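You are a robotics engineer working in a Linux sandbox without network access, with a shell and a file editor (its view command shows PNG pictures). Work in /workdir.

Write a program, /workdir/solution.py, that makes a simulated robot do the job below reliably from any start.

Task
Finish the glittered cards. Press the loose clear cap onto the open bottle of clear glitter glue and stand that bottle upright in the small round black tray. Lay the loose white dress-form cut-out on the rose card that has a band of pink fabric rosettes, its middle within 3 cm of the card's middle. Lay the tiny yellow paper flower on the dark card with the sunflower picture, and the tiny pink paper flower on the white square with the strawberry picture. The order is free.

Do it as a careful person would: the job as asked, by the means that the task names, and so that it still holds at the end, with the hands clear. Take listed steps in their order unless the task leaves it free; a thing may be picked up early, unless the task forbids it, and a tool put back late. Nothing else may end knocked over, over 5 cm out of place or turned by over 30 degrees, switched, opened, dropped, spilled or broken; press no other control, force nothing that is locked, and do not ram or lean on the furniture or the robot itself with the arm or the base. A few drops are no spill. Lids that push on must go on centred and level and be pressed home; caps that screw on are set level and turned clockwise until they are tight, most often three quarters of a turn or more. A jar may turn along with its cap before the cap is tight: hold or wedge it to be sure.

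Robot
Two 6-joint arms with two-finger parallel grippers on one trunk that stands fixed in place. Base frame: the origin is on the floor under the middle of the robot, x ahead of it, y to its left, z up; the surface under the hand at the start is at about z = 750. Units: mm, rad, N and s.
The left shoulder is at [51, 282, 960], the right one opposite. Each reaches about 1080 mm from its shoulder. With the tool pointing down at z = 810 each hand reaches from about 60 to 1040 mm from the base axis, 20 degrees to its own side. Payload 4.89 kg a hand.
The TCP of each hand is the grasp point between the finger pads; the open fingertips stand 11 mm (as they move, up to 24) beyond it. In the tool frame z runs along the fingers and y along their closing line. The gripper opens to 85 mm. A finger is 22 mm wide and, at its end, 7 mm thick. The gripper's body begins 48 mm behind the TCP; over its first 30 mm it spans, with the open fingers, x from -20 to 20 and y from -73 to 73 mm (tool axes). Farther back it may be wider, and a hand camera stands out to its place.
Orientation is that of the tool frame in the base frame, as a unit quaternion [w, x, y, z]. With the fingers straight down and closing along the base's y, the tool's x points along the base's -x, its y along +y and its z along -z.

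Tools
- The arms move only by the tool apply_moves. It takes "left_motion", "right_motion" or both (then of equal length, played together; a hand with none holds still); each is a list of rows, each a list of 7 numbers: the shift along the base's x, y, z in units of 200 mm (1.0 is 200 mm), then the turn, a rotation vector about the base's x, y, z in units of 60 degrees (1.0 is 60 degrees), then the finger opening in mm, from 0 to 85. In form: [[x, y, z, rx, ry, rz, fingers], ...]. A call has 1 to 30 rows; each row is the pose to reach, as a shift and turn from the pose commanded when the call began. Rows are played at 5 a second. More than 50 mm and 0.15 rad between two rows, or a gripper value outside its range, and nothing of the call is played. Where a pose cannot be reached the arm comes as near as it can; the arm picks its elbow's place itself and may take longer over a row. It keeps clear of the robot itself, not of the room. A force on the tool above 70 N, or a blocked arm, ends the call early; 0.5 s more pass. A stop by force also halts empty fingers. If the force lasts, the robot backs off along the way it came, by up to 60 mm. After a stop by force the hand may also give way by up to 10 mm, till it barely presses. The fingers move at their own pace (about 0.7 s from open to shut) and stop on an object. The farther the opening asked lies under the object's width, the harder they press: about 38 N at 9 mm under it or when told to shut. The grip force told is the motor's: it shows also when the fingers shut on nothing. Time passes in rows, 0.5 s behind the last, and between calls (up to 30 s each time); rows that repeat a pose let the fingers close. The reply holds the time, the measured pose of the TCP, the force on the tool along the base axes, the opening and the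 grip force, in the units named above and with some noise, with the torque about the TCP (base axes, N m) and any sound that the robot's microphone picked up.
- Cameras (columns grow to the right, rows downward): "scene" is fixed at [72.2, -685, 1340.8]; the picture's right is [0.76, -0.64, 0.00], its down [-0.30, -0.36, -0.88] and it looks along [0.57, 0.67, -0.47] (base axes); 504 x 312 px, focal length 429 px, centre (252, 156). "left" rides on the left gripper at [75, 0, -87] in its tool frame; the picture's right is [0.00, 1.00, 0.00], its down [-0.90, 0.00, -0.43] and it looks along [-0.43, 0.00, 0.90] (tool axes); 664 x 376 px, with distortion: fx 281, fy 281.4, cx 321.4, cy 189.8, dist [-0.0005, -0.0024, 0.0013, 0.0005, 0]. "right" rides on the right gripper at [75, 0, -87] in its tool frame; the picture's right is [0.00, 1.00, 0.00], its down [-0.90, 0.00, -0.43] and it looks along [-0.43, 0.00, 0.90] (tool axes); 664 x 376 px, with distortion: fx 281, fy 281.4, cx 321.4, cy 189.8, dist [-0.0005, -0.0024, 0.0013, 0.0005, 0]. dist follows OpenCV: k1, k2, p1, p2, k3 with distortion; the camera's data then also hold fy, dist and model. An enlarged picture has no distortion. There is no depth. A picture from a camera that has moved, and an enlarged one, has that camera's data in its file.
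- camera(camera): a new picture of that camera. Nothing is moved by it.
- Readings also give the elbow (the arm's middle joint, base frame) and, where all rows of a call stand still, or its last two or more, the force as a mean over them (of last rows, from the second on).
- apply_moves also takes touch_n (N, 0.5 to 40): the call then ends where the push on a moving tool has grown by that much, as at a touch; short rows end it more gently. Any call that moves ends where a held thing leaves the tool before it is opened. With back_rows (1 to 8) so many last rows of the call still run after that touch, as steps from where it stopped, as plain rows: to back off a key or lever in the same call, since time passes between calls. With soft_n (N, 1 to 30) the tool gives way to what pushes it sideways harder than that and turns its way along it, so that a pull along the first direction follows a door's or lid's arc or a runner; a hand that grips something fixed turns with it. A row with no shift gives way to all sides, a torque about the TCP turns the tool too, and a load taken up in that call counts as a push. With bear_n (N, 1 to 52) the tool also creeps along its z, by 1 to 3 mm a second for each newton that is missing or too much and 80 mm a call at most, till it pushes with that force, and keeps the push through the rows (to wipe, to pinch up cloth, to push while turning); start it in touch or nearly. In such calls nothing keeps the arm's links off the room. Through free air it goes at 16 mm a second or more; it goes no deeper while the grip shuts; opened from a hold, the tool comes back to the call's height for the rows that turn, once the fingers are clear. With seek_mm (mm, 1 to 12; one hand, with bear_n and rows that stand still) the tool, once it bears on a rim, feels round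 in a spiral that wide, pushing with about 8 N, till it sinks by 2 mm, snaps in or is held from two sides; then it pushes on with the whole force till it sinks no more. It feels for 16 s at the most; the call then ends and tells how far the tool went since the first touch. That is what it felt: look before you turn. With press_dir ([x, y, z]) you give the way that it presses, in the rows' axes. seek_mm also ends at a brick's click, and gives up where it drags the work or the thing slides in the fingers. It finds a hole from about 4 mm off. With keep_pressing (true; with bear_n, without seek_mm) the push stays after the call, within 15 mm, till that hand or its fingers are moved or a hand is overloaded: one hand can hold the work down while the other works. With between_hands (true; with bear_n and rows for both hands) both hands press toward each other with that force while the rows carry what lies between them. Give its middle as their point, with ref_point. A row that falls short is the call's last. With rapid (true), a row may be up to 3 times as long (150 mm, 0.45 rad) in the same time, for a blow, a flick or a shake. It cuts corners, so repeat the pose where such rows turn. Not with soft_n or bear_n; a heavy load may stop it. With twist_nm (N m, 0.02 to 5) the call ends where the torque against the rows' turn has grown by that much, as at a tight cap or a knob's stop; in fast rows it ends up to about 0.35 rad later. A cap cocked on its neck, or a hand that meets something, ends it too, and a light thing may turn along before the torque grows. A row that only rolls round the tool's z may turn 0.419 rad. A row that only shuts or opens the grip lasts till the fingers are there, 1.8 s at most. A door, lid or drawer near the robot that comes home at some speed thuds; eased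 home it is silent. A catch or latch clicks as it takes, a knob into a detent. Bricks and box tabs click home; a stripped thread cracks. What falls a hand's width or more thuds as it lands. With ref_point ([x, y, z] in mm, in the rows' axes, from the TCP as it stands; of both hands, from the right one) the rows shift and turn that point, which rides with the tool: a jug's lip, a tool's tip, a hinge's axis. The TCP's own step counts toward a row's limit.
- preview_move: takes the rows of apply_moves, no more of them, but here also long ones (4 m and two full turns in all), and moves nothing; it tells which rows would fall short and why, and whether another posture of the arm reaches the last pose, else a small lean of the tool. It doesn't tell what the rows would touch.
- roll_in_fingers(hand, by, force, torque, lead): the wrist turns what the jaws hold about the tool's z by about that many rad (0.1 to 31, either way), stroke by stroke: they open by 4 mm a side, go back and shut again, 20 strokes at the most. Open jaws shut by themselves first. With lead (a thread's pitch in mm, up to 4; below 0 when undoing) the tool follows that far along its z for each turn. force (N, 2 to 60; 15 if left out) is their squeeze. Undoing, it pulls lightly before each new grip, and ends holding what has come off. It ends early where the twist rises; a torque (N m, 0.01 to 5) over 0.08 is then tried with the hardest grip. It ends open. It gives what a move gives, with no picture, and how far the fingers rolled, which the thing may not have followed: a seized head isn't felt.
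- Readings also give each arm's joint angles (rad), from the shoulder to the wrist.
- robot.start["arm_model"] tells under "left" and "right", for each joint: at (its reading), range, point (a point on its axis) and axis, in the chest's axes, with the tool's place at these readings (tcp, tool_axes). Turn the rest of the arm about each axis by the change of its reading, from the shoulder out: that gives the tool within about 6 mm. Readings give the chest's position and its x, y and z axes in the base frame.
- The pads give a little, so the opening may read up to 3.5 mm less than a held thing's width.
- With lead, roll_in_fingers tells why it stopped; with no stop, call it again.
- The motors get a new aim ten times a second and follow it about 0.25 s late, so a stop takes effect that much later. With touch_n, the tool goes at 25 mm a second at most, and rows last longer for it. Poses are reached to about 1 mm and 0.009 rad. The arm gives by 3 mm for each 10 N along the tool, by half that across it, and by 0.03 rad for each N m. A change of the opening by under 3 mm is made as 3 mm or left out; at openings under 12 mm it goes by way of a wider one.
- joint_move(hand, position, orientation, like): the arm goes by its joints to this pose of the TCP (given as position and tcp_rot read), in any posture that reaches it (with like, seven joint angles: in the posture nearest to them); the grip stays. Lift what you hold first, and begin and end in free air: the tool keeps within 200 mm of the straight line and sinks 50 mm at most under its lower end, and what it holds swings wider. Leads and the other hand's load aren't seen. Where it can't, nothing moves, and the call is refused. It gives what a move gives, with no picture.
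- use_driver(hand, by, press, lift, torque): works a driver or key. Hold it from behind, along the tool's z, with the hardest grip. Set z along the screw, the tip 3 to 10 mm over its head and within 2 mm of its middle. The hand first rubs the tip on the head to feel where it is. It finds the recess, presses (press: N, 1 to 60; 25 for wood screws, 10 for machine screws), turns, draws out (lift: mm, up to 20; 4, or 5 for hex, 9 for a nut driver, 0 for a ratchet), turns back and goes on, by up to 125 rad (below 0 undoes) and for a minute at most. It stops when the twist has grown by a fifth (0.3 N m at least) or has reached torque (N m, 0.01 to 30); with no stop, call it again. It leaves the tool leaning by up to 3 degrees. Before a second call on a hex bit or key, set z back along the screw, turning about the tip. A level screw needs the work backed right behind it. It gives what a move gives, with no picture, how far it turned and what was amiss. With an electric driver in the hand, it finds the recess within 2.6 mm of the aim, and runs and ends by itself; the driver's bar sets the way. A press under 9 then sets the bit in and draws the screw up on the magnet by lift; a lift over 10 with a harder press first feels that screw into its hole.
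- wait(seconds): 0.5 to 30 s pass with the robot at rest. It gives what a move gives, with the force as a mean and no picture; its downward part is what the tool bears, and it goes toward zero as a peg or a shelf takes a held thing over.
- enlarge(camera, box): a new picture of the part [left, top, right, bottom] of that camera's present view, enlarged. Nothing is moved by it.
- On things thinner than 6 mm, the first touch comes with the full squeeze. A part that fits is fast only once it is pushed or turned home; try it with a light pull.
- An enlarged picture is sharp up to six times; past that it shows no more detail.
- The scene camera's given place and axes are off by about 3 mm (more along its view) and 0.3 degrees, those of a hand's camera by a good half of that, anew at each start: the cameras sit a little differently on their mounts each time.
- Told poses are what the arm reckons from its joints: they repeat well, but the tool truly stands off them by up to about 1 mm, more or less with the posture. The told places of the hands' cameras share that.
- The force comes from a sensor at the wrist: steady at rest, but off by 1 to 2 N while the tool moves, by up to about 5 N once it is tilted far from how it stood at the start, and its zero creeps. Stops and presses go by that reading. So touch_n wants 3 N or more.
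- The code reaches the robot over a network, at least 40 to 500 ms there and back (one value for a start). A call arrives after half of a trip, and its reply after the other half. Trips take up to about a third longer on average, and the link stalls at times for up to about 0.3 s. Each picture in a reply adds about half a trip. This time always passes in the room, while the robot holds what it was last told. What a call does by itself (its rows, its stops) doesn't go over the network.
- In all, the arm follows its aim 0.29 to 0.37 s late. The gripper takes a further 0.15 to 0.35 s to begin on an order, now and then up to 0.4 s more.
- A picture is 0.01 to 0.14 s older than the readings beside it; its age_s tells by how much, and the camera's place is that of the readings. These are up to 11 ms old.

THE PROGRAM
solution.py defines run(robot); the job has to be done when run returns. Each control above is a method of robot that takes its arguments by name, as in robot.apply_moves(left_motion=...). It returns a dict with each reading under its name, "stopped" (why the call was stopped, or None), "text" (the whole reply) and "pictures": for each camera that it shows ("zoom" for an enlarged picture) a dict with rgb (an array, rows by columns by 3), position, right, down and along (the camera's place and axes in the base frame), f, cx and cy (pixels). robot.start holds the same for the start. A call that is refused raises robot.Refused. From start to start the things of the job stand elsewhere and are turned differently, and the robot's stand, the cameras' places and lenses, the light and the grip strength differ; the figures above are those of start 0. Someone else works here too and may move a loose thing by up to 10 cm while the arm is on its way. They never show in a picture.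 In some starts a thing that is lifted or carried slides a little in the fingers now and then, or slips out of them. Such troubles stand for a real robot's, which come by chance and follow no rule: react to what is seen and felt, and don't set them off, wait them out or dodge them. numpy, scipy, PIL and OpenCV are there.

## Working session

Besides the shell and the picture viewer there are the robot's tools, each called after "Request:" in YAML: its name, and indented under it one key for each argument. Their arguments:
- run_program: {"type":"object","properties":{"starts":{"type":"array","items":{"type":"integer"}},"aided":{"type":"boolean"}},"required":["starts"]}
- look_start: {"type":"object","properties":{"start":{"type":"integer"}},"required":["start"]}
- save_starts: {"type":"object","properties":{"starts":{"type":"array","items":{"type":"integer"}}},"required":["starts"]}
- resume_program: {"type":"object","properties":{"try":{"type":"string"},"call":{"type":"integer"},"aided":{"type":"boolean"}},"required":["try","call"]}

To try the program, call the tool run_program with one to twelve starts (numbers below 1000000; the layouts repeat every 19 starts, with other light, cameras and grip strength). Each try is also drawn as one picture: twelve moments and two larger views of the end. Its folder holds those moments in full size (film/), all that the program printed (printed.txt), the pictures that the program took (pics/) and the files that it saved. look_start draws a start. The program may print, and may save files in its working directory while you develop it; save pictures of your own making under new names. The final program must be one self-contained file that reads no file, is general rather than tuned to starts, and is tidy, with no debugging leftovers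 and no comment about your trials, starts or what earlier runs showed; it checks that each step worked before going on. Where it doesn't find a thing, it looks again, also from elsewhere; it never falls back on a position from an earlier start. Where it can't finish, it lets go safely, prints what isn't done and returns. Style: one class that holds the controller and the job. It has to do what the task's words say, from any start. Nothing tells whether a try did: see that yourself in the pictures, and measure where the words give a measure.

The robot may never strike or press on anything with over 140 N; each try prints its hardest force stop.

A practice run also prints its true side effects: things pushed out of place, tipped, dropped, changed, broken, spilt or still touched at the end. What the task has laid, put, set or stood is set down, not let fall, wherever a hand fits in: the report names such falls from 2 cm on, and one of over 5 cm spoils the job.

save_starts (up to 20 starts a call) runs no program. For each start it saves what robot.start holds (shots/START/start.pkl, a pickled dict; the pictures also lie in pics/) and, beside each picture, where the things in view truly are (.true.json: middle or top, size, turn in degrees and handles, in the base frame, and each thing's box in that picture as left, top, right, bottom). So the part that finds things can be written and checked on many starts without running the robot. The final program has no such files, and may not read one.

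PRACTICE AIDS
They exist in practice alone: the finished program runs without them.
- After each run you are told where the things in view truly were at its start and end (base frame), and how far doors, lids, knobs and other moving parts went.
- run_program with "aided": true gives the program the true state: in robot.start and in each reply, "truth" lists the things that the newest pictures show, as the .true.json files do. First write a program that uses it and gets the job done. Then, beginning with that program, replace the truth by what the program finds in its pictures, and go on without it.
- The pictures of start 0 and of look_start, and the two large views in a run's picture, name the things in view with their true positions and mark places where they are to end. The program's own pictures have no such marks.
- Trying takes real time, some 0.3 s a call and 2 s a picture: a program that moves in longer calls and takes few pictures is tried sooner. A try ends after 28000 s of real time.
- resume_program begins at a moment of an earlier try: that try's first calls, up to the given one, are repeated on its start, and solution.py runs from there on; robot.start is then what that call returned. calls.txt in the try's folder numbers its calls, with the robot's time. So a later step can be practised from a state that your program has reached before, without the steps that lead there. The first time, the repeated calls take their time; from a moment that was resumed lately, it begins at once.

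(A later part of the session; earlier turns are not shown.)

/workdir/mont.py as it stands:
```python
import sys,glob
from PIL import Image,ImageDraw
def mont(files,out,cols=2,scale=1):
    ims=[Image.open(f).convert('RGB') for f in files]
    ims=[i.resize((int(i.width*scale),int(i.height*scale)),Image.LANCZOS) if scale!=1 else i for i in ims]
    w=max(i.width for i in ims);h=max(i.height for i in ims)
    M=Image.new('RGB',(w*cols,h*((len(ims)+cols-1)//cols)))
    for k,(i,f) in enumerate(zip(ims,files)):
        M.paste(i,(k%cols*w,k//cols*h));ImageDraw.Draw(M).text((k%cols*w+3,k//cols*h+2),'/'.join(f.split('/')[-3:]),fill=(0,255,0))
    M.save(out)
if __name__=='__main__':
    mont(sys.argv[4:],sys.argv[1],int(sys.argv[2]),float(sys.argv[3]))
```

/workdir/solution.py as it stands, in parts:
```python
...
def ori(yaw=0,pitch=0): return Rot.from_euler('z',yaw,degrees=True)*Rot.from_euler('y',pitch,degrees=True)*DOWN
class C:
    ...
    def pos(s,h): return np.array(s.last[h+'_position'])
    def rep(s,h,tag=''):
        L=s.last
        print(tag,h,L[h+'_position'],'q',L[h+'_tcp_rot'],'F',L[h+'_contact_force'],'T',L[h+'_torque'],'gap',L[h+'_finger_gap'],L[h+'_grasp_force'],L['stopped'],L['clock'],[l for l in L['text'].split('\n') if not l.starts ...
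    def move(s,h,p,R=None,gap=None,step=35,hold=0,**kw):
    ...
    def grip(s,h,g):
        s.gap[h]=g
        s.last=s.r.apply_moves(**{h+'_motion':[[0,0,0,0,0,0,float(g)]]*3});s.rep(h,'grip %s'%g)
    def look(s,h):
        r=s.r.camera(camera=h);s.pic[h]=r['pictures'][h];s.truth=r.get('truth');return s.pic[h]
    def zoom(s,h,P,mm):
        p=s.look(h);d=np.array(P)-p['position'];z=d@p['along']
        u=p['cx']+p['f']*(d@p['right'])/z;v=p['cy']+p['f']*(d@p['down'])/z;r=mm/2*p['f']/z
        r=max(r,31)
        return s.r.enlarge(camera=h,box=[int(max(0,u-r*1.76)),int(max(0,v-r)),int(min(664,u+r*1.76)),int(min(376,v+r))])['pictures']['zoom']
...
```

```bash
cd /workdir; sed -e "s/\['stopped.*//; s/\[\"stopped.*//; s/ q \[[^]]*\]//; s/; the commanded pose[^0-9]*/ /; s/the force on the tool changed by as much as was asked/TOUCH/" runs/004_start0/printed.txt | cut -c1-330 | head -70; python3 mont.py pics/a.png 2 1 $(ls runs/004_start0/pics/*zoom.png)
```

```text
move [ 500 -200  880] right [499.7, -199.7, 879.7] F [0.3, 0.0, 0.5] T [0.01, 0.04, 0.04] gap 30.5 0.0 None 2.5 []
move [ 500 -200  800] right [499.9, -200.2, 800.3] F [0.3, -0.3, 0.1] T [0.04, 0.03, 0.02] gap 30.5 0.1 None 3.9 []
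move [ 500 -200  776] right [500.4, -200.0, 791.8] F [0.1, -0.2, 0.0] T [0.02, 0.03, 0.0] gap 30.5 0.2 stopped in row 3 (right hand): TOUCH 5.3 
grip 5 right [500.3, -200.0, 792.3] F [0.6, 0.0, 0.5] T [-0.03, 0.08, 0.01] gap 3.9 2.7 None 7.1 []
move [ 500 -200  800] right [500.3, -200.1, 799.6] F [0.1, -0.2, -0.1] T [0.02, 0.02, 0.0] gap 3.9 2.5 None 8.2 []
move [ 500 -200  870] right [499.9, -200.2, 870.4] F [0.0, -0.4, -0.4] T [0.05, 0.03, 0.01] gap 3.9 2.1 None 10.0 []
move [ 467 -156  865] right [467.3, -155.9, 864.9] F [0.3, -0.4, 0.1] T [0.06, 0.04, 0.01] gap 3.9 2.8 None 11.2 []
TRUTH [('glitter glue bottle', [464.0, -152.0, 792.0], -171.0, 7, [749.0, 835.0]), ('glitter glue cap', [467.0, -156.0, 833.0], -75.0, 1, [823.0, 844.0])]
move [ 467 -156  850] right [467.1, -155.6, 858.6] F [0.5, 0.0, -0.2] T [-0.01, 0.05, 0.0] gap 4.8 3.0 stopped in row 4 (right hand): TOUCH 13.0 
move [ 467 -156  835] right [466.8, -156.2, 858.6] F [0.4, -0.1, 1.2] T [0.0, 0.0, 0.0] gap 4.8 3.3 stopped in row 3 (right hand): TOUCH 14.4 
TRUTH [('glitter glue bottle', [463.0, -152.0, 792.0], -171.0, 7, [749.0, 835.0]), ('glitter glue cap', [467.0, -157.0, 827.0], -75.0, 5, [816.0, 839.0])]
bear 5 right [467.0, -156.6, 857.8] F [1.3, -0.7, 4.4] T [0.01, 0.07, 0.03] gap 4.8 3.0 None 16.9 []
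bear 10 right [467.3, -156.1, 857.4] F [1.5, -1.6, 9.6] T [-0.01, 0.06, 0.04] gap 4.8 2.9 None 18.8 []
bear 15 right [468.2, -155.9, 856.7] F [1.7, -2.0, 14.4] T [-0.06, -0.01, 0.01] gap 4.8 3.3 None 20.9 []
bear 20 right [468.7, -156.2, 855.6] F [1.8, -2.7, 19.3] T [0.01, 0.03, 0.04] gap 5.6 3.3 None 22.8 []
bear 25 right [469.9, -156.2, 855.0] F [2.5, -3.9, 24.7] T [-0.08, 0.03, 0.03] gap 5.6 16.2 None 25.5 []
bear 30 right [470.2, -156.7, 854.2] F [2.9, -4.1, 28.2] T [-0.03, 0.0, 0.03] gap 5.3 15.4 None 27.4 []
bear 35 right [471.1, -156.3, 854.0] F [2.4, -4.0, 36.3] T [-0.03, 0.05, 0.03] gap 5.3 16.0 None 29.4 []
TRUTH [('glitter glue bottle', [463.0, -150.0, 791.0], -171.0, 1, [750.0, 832.0]), ('glitter glue cap', [471.0, -156.0, 824.0], -75.0, 3, [813.0, 835.0])]
move [ 471.1 -156.3  864. ] right [469.0, -156.2, 854.8] F [2.8, -1.0, 13.0] T [-0.07, 0.0, 0.03] gap 5.3 15.8 None 31.6 []
TRUTH [('glitter glue bottle', [461.0, -150.0, 791.0], -171.0, 1, [750.0, 833.0]), ('glitter glue cap', [468.0, -156.0, 825.0], -75.0, 2, [814.0, 836.0])]
move [ 469.  -156.2  839.8] right [468.0, -156.0, 855.6] F [1.1, 0.0, 2.7] T [-0.04, 0.05, 0.0] gap 5.3 15.6 stopped in row 3 (right hand): TOUCH 33.1 
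grip 30 right [466.5, -156.3, 854.5] F [0.0, 0.1, -0.4] T [-0.02, 0.0, 0.04] gap 30.0 0.0 None 34.9 []
move [ 467 -156  900] right [467.0, -155.6, 899.6] F [0.2, 0.2, -0.6] T [-0.03, 0.06, 0.01] gap 30.0 0.0 None 36.0 []
TRUTH [('glitter glue bottle', [462.0, -150.0, 791.0], -172.0, 0, [750.0, 832.0]), ('glitter glue cap', [532.0, -232.0, 755.0], -146.0, 95, [745.0, 766.0])]
move [480 -20 900] right [479.8, -20.0, 900.7] F [0.1, 0.0, -0.4] T [0.03, -0.03, -0.01] gap 32.8 0.0 None 38.6 []
move [480 -20 785] right [480.4, -19.9, 785.0] F [0.2, -0.1, -0.2] T [0.02, 0.03, 0.01] gap 32.8 0.1 None 40.2 []
move [480 -20 765] right [480.6, -20.0, 773.2] F [0.1, 0.3, 0.8] T [-0.06, 0.02, 0.05] gap 32.8 0.1 stopped in row 7 (right hand): TOUCH 42.1 
move [480.6 -20.  774.7] right [480.9, -20.0, 774.3] F [0.3, 0.5, -0.4] T [-0.08, 0.05, 0.05] gap 32.8 0.0 None 43.2 []
grip 14 right [480.9, -20.0, 774.5] F [0.6, 0.3, -0.3] T [-0.02, 0.09, 0.05] gap 19.6 18.8 None 45.0 []
move [480 -20 800] right [479.3, -20.1, 800.0] F [0.0, 0.2, -0.5] T [-0.03, -0.02, -0.01] gap 19.6 18.4 None 46.4 []
TRUTH [('paper flower', [580.0, -20.0, 753.0], -90.0, 0, [750.0, 755.0]), ('sunflower card', [758.0, -99.0, 751.0], -92.0, 0, [751.0, 752.0]), ('paper flower', [479.0, -20.0, 778.0], -90.0, 0, [776.0, 781.0])]
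move [ 700 -100  810] right [629.6, -74.6, 807.1] F [-0.1, 0.6, -0.6] T [-0.09, -0.03, 0.02] gap 14.0 0.0 stopped in row 5 (right hand): the held thing left the tool 48.4 
move [ 876 -184  810] right [875.7, -184.4, 809.6] F [0.3, 0.1, -0.1] T [-0.02, 0.05, 0.02] gap 14.0 0.1 None 50.7 []
move [ 876 -184  765] right [876.0, -183.6, 775.2] F [0.0, 0.2, 0.5] T [-0.02, 0.02, 0.04] gap 14.0 0.1 stopped in row 12 (right hand): TOUCH 53.7 
move [ 876.  -183.6  776.2] right [876.0, -183.9, 776.2] F [0.2, 0.2, -0.2] T [0.01, 0.01, 0.04] gap 14.0 0.1 None 54.9 []
grip 30 right [876.0, -183.8, 776.2] F [0.2, 0.1, -0.1] T [-0.01, -0.01, 0.04] gap 30.0 0.2 None 56.6 []
move [ 876 -184  830] right [876.3, -184.1, 829.8] F [-0.1, 0.6, -0.4] T [-0.1, -0.03, 0.01] gap 30.0 0.1 None 57.8 []
TRUTH [('paper flower', [580.0, -20.0, 753.0], -90.0, 0, [750.0, 755.0]), ('sunflower card', [758.0, -99.0, 751.0], -92.0, 0, [751.0, 752.0]), ('paper flower', [556.0, -35.0, 752.0], 173.0, 0, [750.0, 755.0]), ('strawberry card topper', [876.0, -184.0, 750.0], -100.0, 0, [750.0, 751.0])]
move [ 600 -400  950] right [600.2, -399.7, 950.1] F [0.0, 0.4, -0.4] T [-0.04, 0.02, -0.01] gap 30.0 0.1 None 60.9 []
move [550  80 880] left [550.1, 80.0, 879.6] F [0.1, -0.1, 0.9] T [0.0, 0.03, 0.0] gap 45.1 0.0 None 63.2 []
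move [550  80 785] left [550.4, 80.2, 784.9] F [0.2, -0.4, 0.6] T [0.04, 0.03, 0.0] gap 45.1 0.0 None 64.6 []
move [550  80 765] left [549.9, 80.0, 771.8] F [0.2, -0.3, 1.7] T [0.0, 0.01, 0.0] gap 45.1 0.1 stopped in row 7 (left hand): TOUCH 66.6 
move [549.9  80.  773.8] left [549.9, 80.4, 773.9] F [-0.2, 0.3, 0.2] T [-0.05, -0.01, 0.0] gap 45.1 0.0 None 67.8 []
grip 18 left [549.9, 80.4, 774.1] F [-0.5, -0.1, 0.4] T [0.01, -0.06, 0.01] gap 25.5 22.9 None 70.2 []
move [550  80 820] left [550.0, 79.7, 819.9] F [0.1, -0.7, 0.1] T [0.08, 0.02, -0.01] gap 25.5 23.1 None 72.0 []
TRUTH [('chipboard dress form', [538.0, 80.0, 797.0], -89.0, 0, [796.0, 799.0])]
move [837  28 820] left [837.5, 28.0, 819.4] F [0.0, -0.3, 0.4] T [0.03, -0.01, 0.0] gap 25.5 22.3 None 75.0 []
move [837  28 770] left [836.7, 27.3, 788.1] F [0.5, -0.8, 1.5] T [0.04, 0.01, -0.01] gap 25.5 22.2 stopped in row 11 (left hand): TOUCH 77.8 
grip 36 left [836.7, 27.3, 788.2] F [0.0, -0.2, 0.5] T [0.02, 0.01, 0.0] gap 36.4 0.0 None 79.4 []
move [837  28 850] left [836.8, 28.8, 850.3] F [0.0, -0.3, 0.0] T [0.03, 0.02, 0.0] gap 36.4 0.0 None 80.6 []
TRUTH [('chipboard dress form', [826.0, 31.0, 764.0], -92.0, 5, [761.0, 768.0]), ('rose card', [825.0, 31.0, 758.0], -74.0, 5, [750.0, 766.0])]
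move [ 467 -156  900] left [467.5, -156.5, 899.6] F [0.3, 0.3, 0.4] T [-0.04, 0.05, 0.0] gap 50.4 0.0 None 83.9 []
move [ 467 -156  802] left [466.6, -156.0, 802.3] F [-0.1, -0.5, 0.9] T [0.06, -0.01, 0.01] gap 50.4 0.1 None 86.1 []
grip 16 left [466.5, -156.0, 802.3] F [-0.3, -0.3, 0.9] T [0.04, -0.02, 0.01] gap 25.2 31.6 None 88.0 []
move [ 467 -156  840] left [467.3, -155.3, 839.9] F [-0.2, -0.3, 0.2] T [0.03, -0.03, -0.01] gap 24.9 0.6 None 89.4 []
TRUTH [('glitter glue bottle', [418.0, -116.0, 766.0], -114.0, 86, [746.0, 787.0]), ('glitter glue cap', [888.0, -325.0, 826.0], -102.0, 0, [815.0, 836.0]), ('glitter glue bottle', [888.0, -325.0, 791.0], -102.0, 0, [750.0, 832.0])]
move [700 150 840] left [472.5, -149.2, 839.7] F [-0.1, -0.2, 0.5] T [0.02, -0.03, 0.01] gap 15.7 0.0 stopped in row 1 (left hand): the held thing left the tool 90.2 
move [884 167 840] left [883.7, 166.7, 840.5] F [-0.3, -0.1, 0.3] T [0.0, -0.06, 0.0] gap 15.7 0.1 None 94.0 []
move [884 167 795] left [884.4, 167.4, 793.9] F [-0.2, -0.2, 0.8] T [0.02, -0.03, 0.0] gap 15.7 0.1 None 97.2 []
grip 40 left [884.4, 167.4, 793.8] F [-0.3, -0.3, 1.0] T [0.03, -0.03, 0.0] gap 40.3 0.1 None 99.2 []
move [884 167 870] left [884.0, 167.5, 870.6] F [0.0, 0.0, 0.0] T [-0.01, 0.01, 0.0] gap 40.3 0.0 None 100.6 []
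move [780 167 870] left [779.1, 166.2, 870.1] F [0.2, -0.2, 0.6] T [0.02, 0.05, 0.0] gap 40.3 0.2 None 102.0 []
TRUTH [('glitter glue bottle', [436.0, -110.0, 763.0], -112.0, 90, [750.0, 776.0]), ('paint tray', None, -90.0, None, None), ('paint tray', [884.0, 167.0, 761.0], -90.0, 0, [755.0, 767.0])]
move [600 250 950] left [600.5, 250.2, 949.6] F [0.2, -0.4, 0.2] T [0.05, 0.05, 0.0] gap 40.3 0.0 None 104.3 []
```

View /workdir/pics/a.png

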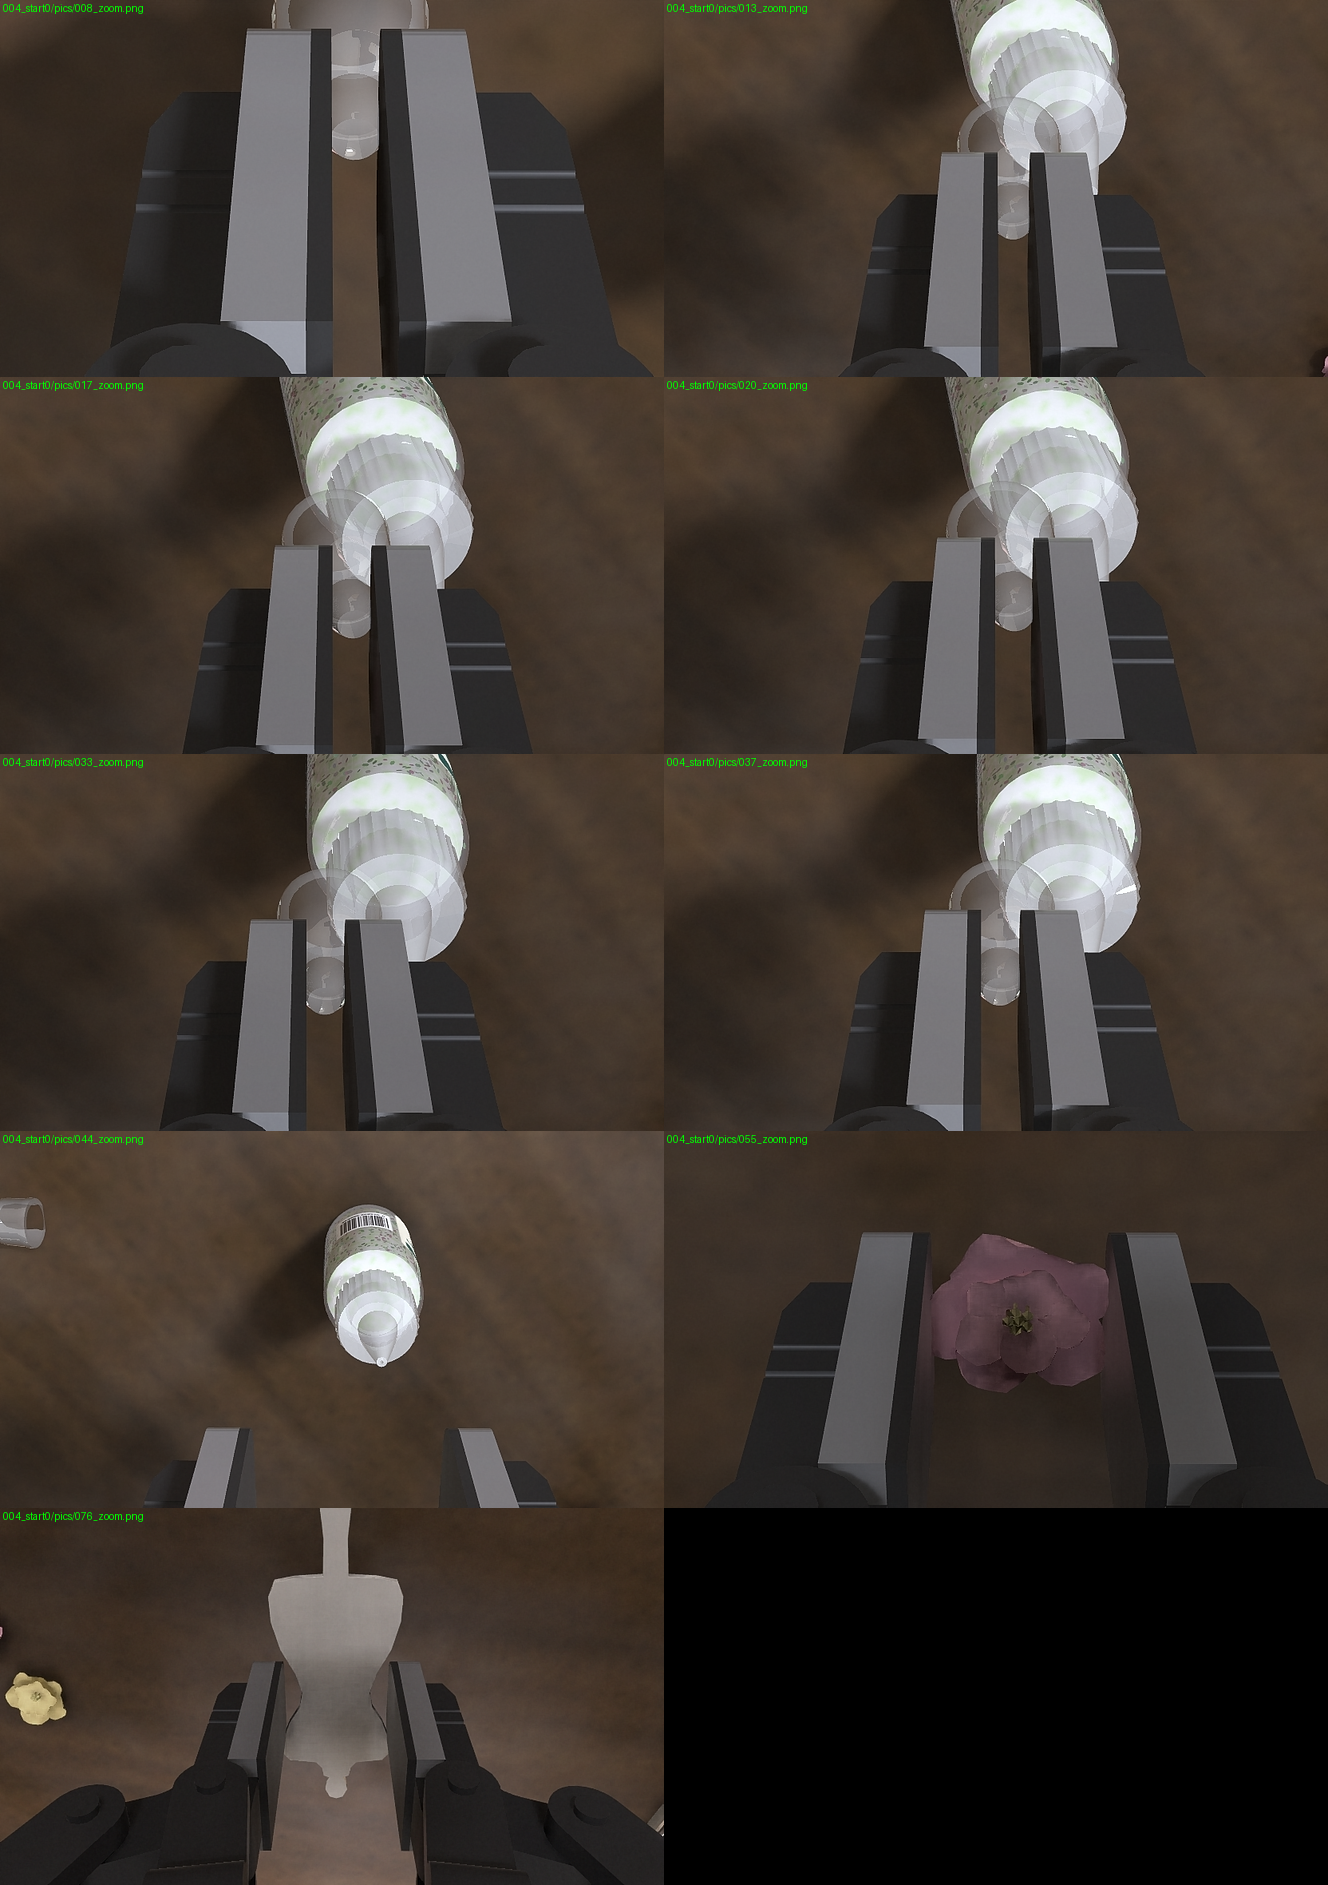

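```bash
cd /workdir && sed -i "s/^        print(tag,h.*/        print(tag,h,L[h+'_position'],'F',L[h+'_contact_force'],'gap',L[h+'_finger_gap'],L[h+'_grasp_force'],L['clock'],[l[:110] for l in L['text'].split('\\\\n') if not l.startswith(('left','right','chest','clock'))])/" base.txt && cat base.txt > solution.py; cat >> solution.py <<'E'
def run(robot):
    c=C(robot)
    def tr(h,*w):
        c.look(h);print('TRUTH',[(t['name'],t.get('centre'),t.get('yaw'),t.get('tilt'),t.get('foot_top_z')) for t in c.truth if any(x in t['name'] for x in w)])
    h='right';Y=ori(-53,0)
    c.move(h,[500,-200,880],Y,gap=30)
    c.move(h,[500,-200,800],Y)
    c.move(h,[500,-200,776.5],Y,step=8,touch_n=4)
    c.grip(h,3)
    c.move(h,[500,-200,800],Y,step=10)
    c.zoom(h,[500,-200,785],30)
    c.move(h,[500,-200,870],Y)
    c.move(h,[467,-156,865],Y)
    c.zoom(h,[467,-156,835],50)
    tr(h,'glue')
    c.move(h,[467,-156,850],Y,step=3,touch_n=3)
    c.zoom(h,[467,-156,825],50)
    c.move(h,[467,-156,835],Y,step=2,touch_n=3)
    c.zoom(h,[467,-156,825],50)
    tr(h,'glue')
    for f in [5,10,15,20,25,30,35]:
        c.last=robot.apply_moves(right_motion=[[0,0,0,0,0,0,3]]*6,bear_n=f);c.rep(h,'bear %d'%f)
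    c.zoom(h,[467,-156,825],50)
    tr(h,'glue')
    c.move(h,c.pos(h)+[0,0,10],step=2)
    c.move(h,c.pos(h)+[0,0,8],step=2)
    c.zoom(h,[467,-156,825],50)
    tr(h,'glue')
    c.move(h,c.pos(h)-[0,0,15],step=2,touch_n=3)
    c.grip(h,30)
    c.move(h,[467,-156,900])
    c.zoom(h,[467,-156,810],90)
    tr(h,'glue')
    # pink flower
    c.move(h,[480,-20,900],ori(0,0),gap=32)
    c.move(h,[480,-20,785],ori(0,0))
    c.move(h,[480,-20,765],step=3,touch_n=3)
    c.move(h,c.pos(h)+[0,0,1.0])
    c.grip(h,10)
    c.move(h,[480,-20,790],step=10)
    c.zoom(h,[480,-20,768],40)
    tr(h,'flower')
    c.move(h,[700,-100,790],ori(0,0),step=20)
    c.move(h,[876,-184,790],ori(0,0),step=20)
    c.move(h,[876,-184,765],ori(0,0),step=4,touch_n=3)
    c.move(h,c.pos(h)+[0,0,1])
    c.grip(h,30)
    c.move(h,[876,-184,830])
    tr(h,'flower','straw')
    c.move(h,[580,-20,860],ori(0,0),gap=32)
    c.move(h,[580,-20,785],ori(0,0))
    c.move(h,[580,-20,765],step=3,touch_n=3)
    c.move(h,c.pos(h)+[0,0,1.0])
    c.grip(h,10)
    c.move(h,[580,-20,790],step=10)
    c.zoom(h,[580,-20,768],40)
    c.move(h,[758,-99,790],ori(0,0),step=20)
    c.move(h,[758,-99,765],ori(0,0),step=4,touch_n=3)
    c.move(h,c.pos(h)+[0,0,1])
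    c.grip(h,30)
    c.move(h,[758,-99,850])
    tr(h,'flower','straw')
    c.move(h,[600,-450,950])
    h='left'
    # bottle
    c.move(h,[467,-156,900],ori(-30,0),gap=50)
    c.move(h,[467,-156,802],step=15)
    c.grip(h,14)
    c.zoom(h,[467,-156,790],100)
    c.move(h,[467,-156,825],step=10)
    tr(h,'glue')
    c.move(h,[700,150,825],ori(0,0),step=20)
    c.move(h,[884,167,830],ori(0,0),step=20)
    c.look(h)
    c.move(h,[884,167,795],ori(0,0),step=4,touch_n=3)
    c.grip(h,40)
    c.move(h,[884,167,870])
    c.move(h,[780,167,870])
    tr(h,'glue','tray')
    c.move(h,[600,250,950])
E
```

```text
(no output)
```

Request:
run_program:
  starts: [0]
  aided: true

```text
start 0: the program ran to its end; ended at 111 s after 87 calls; force stops 0; side effects: none; picture: runs/005_start0/film.png
truly, at the start (base frame, mm): glitter glue bottle middle [467.0, -156.0, 791.0], turned -171.0 degrees; paint tray top [884.0, 167.0, 757.0], turned -90.0 degrees; chipboard dress form middle [538.0, 80.0, 752.0], turned -90.0 degrees; rose card middle [825.0, 28.0, 758.0], turned -74.0 degrees; paper flower middle [580.0, -20.0, 753.0], turned -90.0 degrees; sunflower card middle [758.0, -99.0, 751.0], turned -92.0 degrees; paper flower middle [480.0, -20.0, 753.0], turned -90.0 degrees; strawberry card topper middle [876.0, -184.0, 750.0], turned -100.0 degrees; paper pad middle [664.0, 246.0, 752.0], turned -110.0 degrees; card kit pack middle [712.0, 271.0, 756.0], turned -110.0 degrees; punch lever middle [718.0, 425.0, 806.0], turned to -0.0 degrees (shut 0.0, open 20.0); cream rosette middle [786.0, 273.0, 767.0]; blush rosette middle [822.0, 240.0, 786.0]; old card front middle [705.0, -415.0, 750.0], turned -94.0 degrees; chiffon rosette middle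 [608.0, -331.0, 755.0]; punch ram middle [715.0, 425.0, 786.0], slid to -0.0 (shut 0.0, open 16.0)
truly, at the end (base frame, mm): glitter glue bottle middle [884.0, 167.0, 798.0], turned -143.0 degrees; paint tray top [884.0, 167.0, 757.0], turned -90.0 degrees; chipboard dress form middle [538.0, 80.0, 752.0], turned -90.0 degrees; rose card middle [825.0, 28.0, 758.0], turned -74.0 degrees; paper flower middle [758.0, -99.0, 755.0], turned -90.0 degrees; sunflower card middle [759.0, -99.0, 751.0], turned -91.0 degrees; strawberry card topper middle [876.0, -184.0, 750.0], turned -100.0 degrees; paper pad middle [664.0, 246.0, 752.0], turned -110.0 degrees; card kit pack middle [712.0, 271.0, 756.0], turned -110.0 degrees; old card front middle [705.0, -415.0, 750.0], turned -94.0 degrees; chiffon rosette middle [608.0, -331.0, 755.0]; chiffon ribbon middle [612.0, -598.0, 750.0], its own corners [[584.0, -486.0, 750.0], [584.0, -708.0, 751.0], [634.0, -711.0, 750.0], [634.0, -488.0, 750.0]], 100% lying open; punch lever middle [718.0, 425.0, 806.0], turned to -0.0 degrees (shut 0.0, open 20.0); cream rosette middle [786.0, 273.0, 767.0]; chiffon rosette middle [616.0, -270.0, 755.0]; punch ram middle [715.0, 425.0, 786.0], slid to -0.0 (shut 0.0, open 16.0)
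truly, parts that move: punch lever turns from 0 (shut) to 20 (open) degrees: -0 at the start, -0 to -0 on the way, -0 at the end; punch ram slides from 0 (shut) to 16 (open) mm: -0 at the start, -0 to -0 on the way, -0 at the end; front flap turns from 0 (shut) to 175 (open) degrees: -0 at the start, -0 to -0 on the way, -0 at the end; opt key slides from 0 (shut) to 3 (open) mm: -0 at the start, -0 to -0 on the way, -0 at the end; down arrow key slides from 0 (shut) to 3 (open) mm: -0 at the start, -0 to -0 on the way, -0 at the end; left arrow key slides from 0 (shut) to 3 (open) mm: -0 at the start, -0 to -0 on the way, -0 at the end; right arrow key slides from 0 (shut) to 3 (open) mm: -0 at the start, -0 to -0 on the way, -0 at the end; right ctrl key slides from 0 (shut) to 3 (open) mm: -0 at the start, -0 to -0 on the way, -0 at the end
]
move [580 -20 790] right [580.6, -19.0, 789.8] F [0.0, 0.6, -0.3] gap 19.6 31.1 72.1 []
move [758 -99 790] right [757.6, -100.4, 789.9] F [0.2, 0.5, 0.0] gap 19.6 31.5 75.1 []
move [758 -99 765] right [758.2, -99.0, 776.8] F [-0.4, 0.1, 0.8] gap 19.6 31.1 76.9 ['stopped in row 6 (right hand): the force on the tool changed by as much as was asked; the commanded pose now l']
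move [758.2 -99.  777.8] right [757.6, -99.0, 777.8] F [0.0, 0.0, 0.3] gap 19.6 31.3 78.1 []
grip 30 right [757.7, -99.0, 777.8] F [-0.2, 0.1, 0.3] gap 30.5 0.0 79.8 []
move [758 -99 850] right [757.8, -99.1, 850.1] F [0.1, 0.4, -0.1] gap 30.5 0.1 81.2 []
TRUTH [('paper flower', [758.0, -99.0, 755.0], -90.0, 0, [752.0, 757.0]), ('sunflower card', [759.0, -99.0, 751.0], -91.0, 0, [751.0, 752.0]), ('paper flower', [876.0, -183.0, 753.0], -90.0, 0, [751.0, 756.0]), ('strawberry card topper', [876.0, -184.0, 750.0], -100.0, 0, [750.0, 751.0])]
move [ 600 -450  950] right [599.8, -449.8, 949.4] F [0.1, 0.2, -0.6] gap 30.5 0.1 84.5 []
move [ 467 -156  900] left [466.8, -156.6, 899.8] F [-0.2, -0.2, 0.4] gap 50.4 0.0 88.1 []
move [ 467 -156  802] left [467.1, -155.5, 802.4] F [-0.1, -0.3, 0.5] gap 50.4 0.1 90.3 []
grip 14 left [467.1, -155.5, 802.4] F [0.0, -0.2, 0.6] gap 25.2 36.5 92.2 []
move [ 467 -156  825] left [467.2, -155.5, 824.7] F [0.2, -0.1, -0.3] gap 25.2 36.2 93.8 []
TRUTH [('glitter glue bottle', [468.0, -156.0, 814.0], -173.0, 0, [772.0, 855.0]), ('glitter glue cap', [468.0, -156.0, 848.0], -93.0, 0, [838.0, 859.0]), ('glitter glue cap', [888.0, -325.0, 826.0], -102.0, 0, [815.0, 836.0])]
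move [700 150 825] left [700.5, 149.8, 824.5] F [-0.2, -0.4, 0.0] gap 25.2 36.6 98.8 []
move [884 167 830] left [883.4, 167.0, 830.3] F [-0.3, -0.3, 0.1] gap 25.2 36.6 101.6 []
move [884 167 795] left [883.4, 167.2, 808.9] F [0.2, 0.0, 1.1] gap 25.2 36.8 103.9 ['stopped in row 8 (left hand): the force on the tool changed by as much as was asked; the commanded pose now li']
grip 40 left [883.3, 167.2, 808.9] F [0.0, 0.1, 0.8] gap 40.0 0.0 105.7 []
move [884 167 870] left [884.6, 166.8, 870.0] F [0.2, -0.1, 0.0] gap 40.0 0.1 106.8 []
move [780 167 870] left [780.1, 166.9, 869.9] F [0.1, -0.4, 0.2] gap 40.0 0.0 108.2 []
TRUTH [('glitter glue bottle', [884.0, 167.0, 798.0], -143.0, 0, [757.0, 839.0]), ('paint tray', None, -90.0, None, None), ('glitter glue cap', [884.0, 167.0, 832.0], -63.0, 0, [822.0, 843.0])]
move [600 250 950] left [599.3, 249.9, 949.9] F [0.3, -0.3, 0.4] gap 40.0 0.1 110.5 []
```

```bash
cd /workdir; cat runs/005_start0/printed.txt | cut -c1-330 | head -90; python3 mont.py pics/a.png 2 1 $(ls runs/005_start0/pics/*zoom.png)
```

```text
move [ 500 -200  880] right [499.6, -199.9, 879.8] F [0.1, -0.1, 0.3] gap 30.5 0.0 2.5 []
move [ 500 -200  800] right [500.5, -199.5, 800.3] F [0.2, -0.3, 0.2] gap 30.5 0.0 3.9 []
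move [ 500.  -200.   776.5] right [499.6, -200.3, 776.9] F [0.2, -0.1, 0.0] gap 30.5 0.1 5.6 []
grip 3 right [499.6, -200.3, 776.9] F [0.0, -0.2, -0.1] gap 13.7 37.2 7.4 []
move [ 500 -200  800] right [500.2, -200.3, 799.2] F [-0.2, -0.2, -0.2] gap 13.7 36.4 8.8 []
move [ 500 -200  870] right [499.8, -200.4, 869.9] F [0.3, 0.1, -0.4] gap 13.7 36.8 10.4 []
move [ 467 -156  865] right [466.9, -155.7, 865.5] F [0.4, -0.2, 0.3] gap 13.7 36.8 11.6 []
TRUTH [('glitter glue bottle', [467.0, -156.0, 791.0], -171.0, 0, [750.0, 832.0]), ('glitter glue cap', [466.0, -156.0, 850.0], -91.0, 5, [839.0, 862.0])]
move [ 467 -156  850] right [467.4, -155.7, 850.0] F [0.6, 0.2, 0.3] gap 13.7 36.1 13.9 []
move [ 467 -156  835] right [467.2, -155.6, 842.5] F [0.1, -0.4, 0.8] gap 13.7 36.7 16.2 ['stopped in row 7 (right hand): the force on the tool changed by as much as was asked; the commanded pose now l']
TRUTH [('glitter glue bottle', [467.0, -156.0, 791.0], -171.0, 0, [750.0, 833.0]), ('glitter glue cap', [466.0, -156.0, 827.0], -91.0, 5, [816.0, 838.0])]
bear 5 right [467.6, -155.7, 841.9] F [-0.4, -0.5, 5.0] gap 13.7 36.7 18.5 []
bear 10 right [468.0, -155.8, 840.5] F [-0.6, -0.4, 8.5] gap 13.7 36.9 20.5 []
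bear 15 right [467.8, -156.0, 840.5] F [-0.6, -0.1, 15.7] gap 13.7 36.3 22.5 ['heard: snap']
bear 20 right [467.8, -155.6, 840.3] F [0.1, -0.7, 20.0] gap 13.7 36.2 24.4 []
bear 25 right [468.5, -155.3, 840.2] F [-1.0, -1.0, 25.2] gap 13.7 36.9 26.4 []
bear 30 right [468.8, -155.1, 840.3] F [-0.9, -0.7, 30.0] gap 13.7 36.2 28.4 []
bear 35 right [469.2, -155.1, 839.8] F [-1.6, -0.8, 35.1] gap 13.7 36.3 30.3 []
TRUTH [('glitter glue bottle', [469.0, -155.0, 791.0], -173.0, 1, [750.0, 832.0]), ('glitter glue cap', [469.0, -155.0, 825.0], -93.0, 1, [814.0, 836.0])]
move [ 469.2 -155.1  849.8] right [468.4, -155.3, 840.2] F [1.0, -0.3, 10.4] gap 13.7 36.3 32.5 []
move [ 468.4 -155.3  848.2] right [466.9, -156.1, 843.9] F [0.1, -0.1, -0.3] gap 13.7 36.4 34.0 []
TRUTH [('glitter glue bottle', [467.0, -156.0, 795.0], -173.0, 1, [753.0, 836.0]), ('glitter glue cap', [467.0, -156.0, 829.0], -93.0, 1, [818.0, 840.0])]
move [ 466.9 -156.1  828.9] right [467.6, -156.1, 840.4] F [0.1, 0.1, 1.0] gap 13.7 36.2 35.9 ['stopped in row 4 (right hand): the force on the tool changed by as much as was asked; the commanded pose now l']
grip 30 right [467.7, -156.1, 840.4] F [0.1, 0.0, -0.2] gap 30.5 0.1 37.7 []
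move [ 467 -156  900] right [466.4, -155.6, 900.2] F [-0.1, 0.1, -0.5] gap 30.5 0.0 38.8 []
TRUTH [('glitter glue bottle', [468.0, -156.0, 791.0], -173.0, 0, [750.0, 832.0]), ('glitter glue cap', [468.0, -156.0, 826.0], -93.0, 0, [815.0, 836.0])]
move [480 -20 900] right [480.0, -20.0, 900.0] F [-0.1, 0.4, -0.2] gap 30.5 0.0 41.6 []
move [480 -20 785] right [480.2, -20.2, 784.9] F [0.3, 0.1, -0.1] gap 30.5 0.2 43.2 []
move [480 -20 765] right [480.1, -20.0, 773.5] F [0.3, 0.5, 0.6] gap 30.5 0.1 45.0 ['stopped in row 6 (right hand): the force on the tool changed by as much as was asked; the commanded pose now l']
move [480.1 -20.  774.5] right [479.7, -20.0, 774.5] F [0.6, 0.3, -0.3] gap 30.5 0.1 46.2 []
grip 10 right [479.7, -20.0, 774.6] F [0.4, 0.3, -0.4] gap 19.6 31.1 48.0 []
move [480 -20 790] right [480.1, -20.0, 789.9] F [0.3, 0.3, -0.4] gap 19.6 31.1 49.3 []
TRUTH [('paper flower', [580.0, -20.0, 753.0], -90.0, 0, [750.0, 755.0]), ('sunflower card', [758.0, -99.0, 751.0], -92.0, 0, [751.0, 752.0]), ('paper flower', [480.0, -20.0, 768.0], -90.0, 0, [765.0, 770.0])]
move [ 700 -100  790] right [700.6, -100.6, 789.8] F [0.4, 0.6, -0.2] gap 19.6 30.6 52.9 []
move [ 876 -184  790] right [875.4, -183.9, 789.9] F [0.0, 0.2, -0.6] gap 19.6 30.7 55.6 []
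move [ 876 -184  765] right [876.1, -183.3, 775.4] F [-0.2, 0.2, 0.7] gap 19.6 30.8 57.5 ['stopped in row 7 (right hand): the force on the tool changed by as much as was asked; the commanded pose now l']
move [ 876.1 -183.3  776.4] right [875.9, -183.2, 776.1] F [-0.1, 0.5, -0.3] gap 19.6 30.9 58.7 []
grip 30 right [875.8, -183.3, 776.2] F [0.1, 0.4, 0.0] gap 30.5 0.1 60.4 []
move [ 876 -184  830] right [876.0, -184.5, 830.0] F [0.3, 0.1, -0.3] gap 30.5 0.1 61.6 []
TRUTH [('paper flower', [580.0, -20.0, 753.0], -90.0, 0, [750.0, 755.0]), ('sunflower card', [758.0, -99.0, 751.0], -92.0, 0, [751.0, 752.0]), ('paper flower', [876.0, -183.0, 753.0], -90.0, 0, [751.0, 756.0]), ('strawberry card topper', [876.0, -184.0, 750.0], -100.0, 0, [750.0, 751.0])]
move [580 -20 860] right [579.8, -19.8, 859.8] F [-0.2, -0.1, 0.1] gap 30.5 0.0 64.5 []
move [580 -20 785] right [580.5, -20.0, 785.5] F [0.3, 0.4, -0.5] gap 30.5 0.1 65.9 []
move [580 -20 765] right [580.0, -19.9, 773.4] F [0.2, 0.2, 0.9] gap 30.5 0.1 67.8 ['stopped in row 7 (right hand): the force on the tool changed by as much as was asked; the commanded pose now l']
move [580.  -19.9 774.4] right [579.6, -20.2, 774.4] F [0.0, 0.1, -0.1] gap 30.5 0.1 68.9 []
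grip 10 right [579.7, -20.4, 774.5] F [0.2, -0.7, 0.7] gap 19.6 31.6 70.9 []
move [580 -20 790] right [580.6, -19.0, 789.8] F [0.0, 0.6, -0.3] gap 19.6 31.1 72.1 []
move [758 -99 790] right [757.6, -100.4, 789.9] F [0.2, 0.5, 0.0] gap 19.6 31.5 75.1 []
move [758 -99 765] right [758.2, -99.0, 776.8] F [-0.4, 0.1, 0.8] gap 19.6 31.1 76.9 ['stopped in row 6 (right hand): the force on the tool changed by as much as was asked; the commanded pose now l']
move [758.2 -99.  777.8] right [757.6, -99.0, 777.8] F [0.0, 0.0, 0.3] gap 19.6 31.3 78.1 []
grip 30 right [757.7, -99.0, 777.8] F [-0.2, 0.1, 0.3] gap 30.5 0.0 79.8 []
move [758 -99 850] right [757.8, -99.1, 850.1] F [0.1, 0.4, -0.1] gap 30.5 0.1 81.2 []
TRUTH [('paper flower', [758.0, -99.0, 755.0], -90.0, 0, [752.0, 757.0]), ('sunflower card', [759.0, -99.0, 751.0], -91.0, 0, [751.0, 752.0]), ('paper flower', [876.0, -183.0, 753.0], -90.0, 0, [751.0, 756.0]), ('strawberry card topper', [876.0, -184.0, 750.0], -100.0, 0, [750.0, 751.0])]
move [ 600 -450  950] right [599.8, -449.8, 949.4] F [0.1, 0.2, -0.6] gap 30.5 0.1 84.5 []
move [ 467 -156  900] left [466.8, -156.6, 899.8] F [-0.2, -0.2, 0.4] gap 50.4 0.0 88.1 []
move [ 467 -156  802] left [467.1, -155.5, 802.4] F [-0.1, -0.3, 0.5] gap 50.4 0.1 90.3 []
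grip 14 left [467.1, -155.5, 802.4] F [0.0, -0.2, 0.6] gap 25.2 36.5 92.2 []
move [ 467 -156  825] left [467.2, -155.5, 824.7] F [0.2, -0.1, -0.3] gap 25.2 36.2 93.8 []
TRUTH [('glitter glue bottle', [468.0, -156.0, 814.0], -173.0, 0, [772.0, 855.0]), ('glitter glue cap', [468.0, -156.0, 848.0], -93.0, 0, [838.0, 859.0]), ('glitter glue cap', [888.0, -325.0, 826.0], -102.0, 0, [815.0, 836.0])]
move [700 150 825] left [700.5, 149.8, 824.5] F [-0.2, -0.4, 0.0] gap 25.2 36.6 98.8 []
move [884 167 830] left [883.4, 167.0, 830.3] F [-0.3, -0.3, 0.1] gap 25.2 36.6 101.6 []
move [884 167 795] left [883.4, 167.2, 808.9] F [0.2, 0.0, 1.1] gap 25.2 36.8 103.9 ['stopped in row 8 (left hand): the force on the tool changed by as much as was asked; the commanded pose now li']
grip 40 left [883.3, 167.2, 808.9] F [0.0, 0.1, 0.8] gap 40.0 0.0 105.7 []
move [884 167 870] left [884.6, 166.8, 870.0] F [0.2, -0.1, 0.0] gap 40.0 0.1 106.8 []
move [780 167 870] left [780.1, 166.9, 869.9] F [0.1, -0.4, 0.2] gap 40.0 0.0 108.2 []
TRUTH [('glitter glue bottle', [884.0, 167.0, 798.0], -143.0, 0, [757.0, 839.0]), ('paint tray', None, -90.0, None, None), ('glitter glue cap', [884.0, 167.0, 832.0], -63.0, 0, [822.0, 843.0])]
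move [600 250 950] left [599.3, 249.9, 949.9] F [0.3, -0.3, 0.4] gap 40.0 0.1 110.5 []
```

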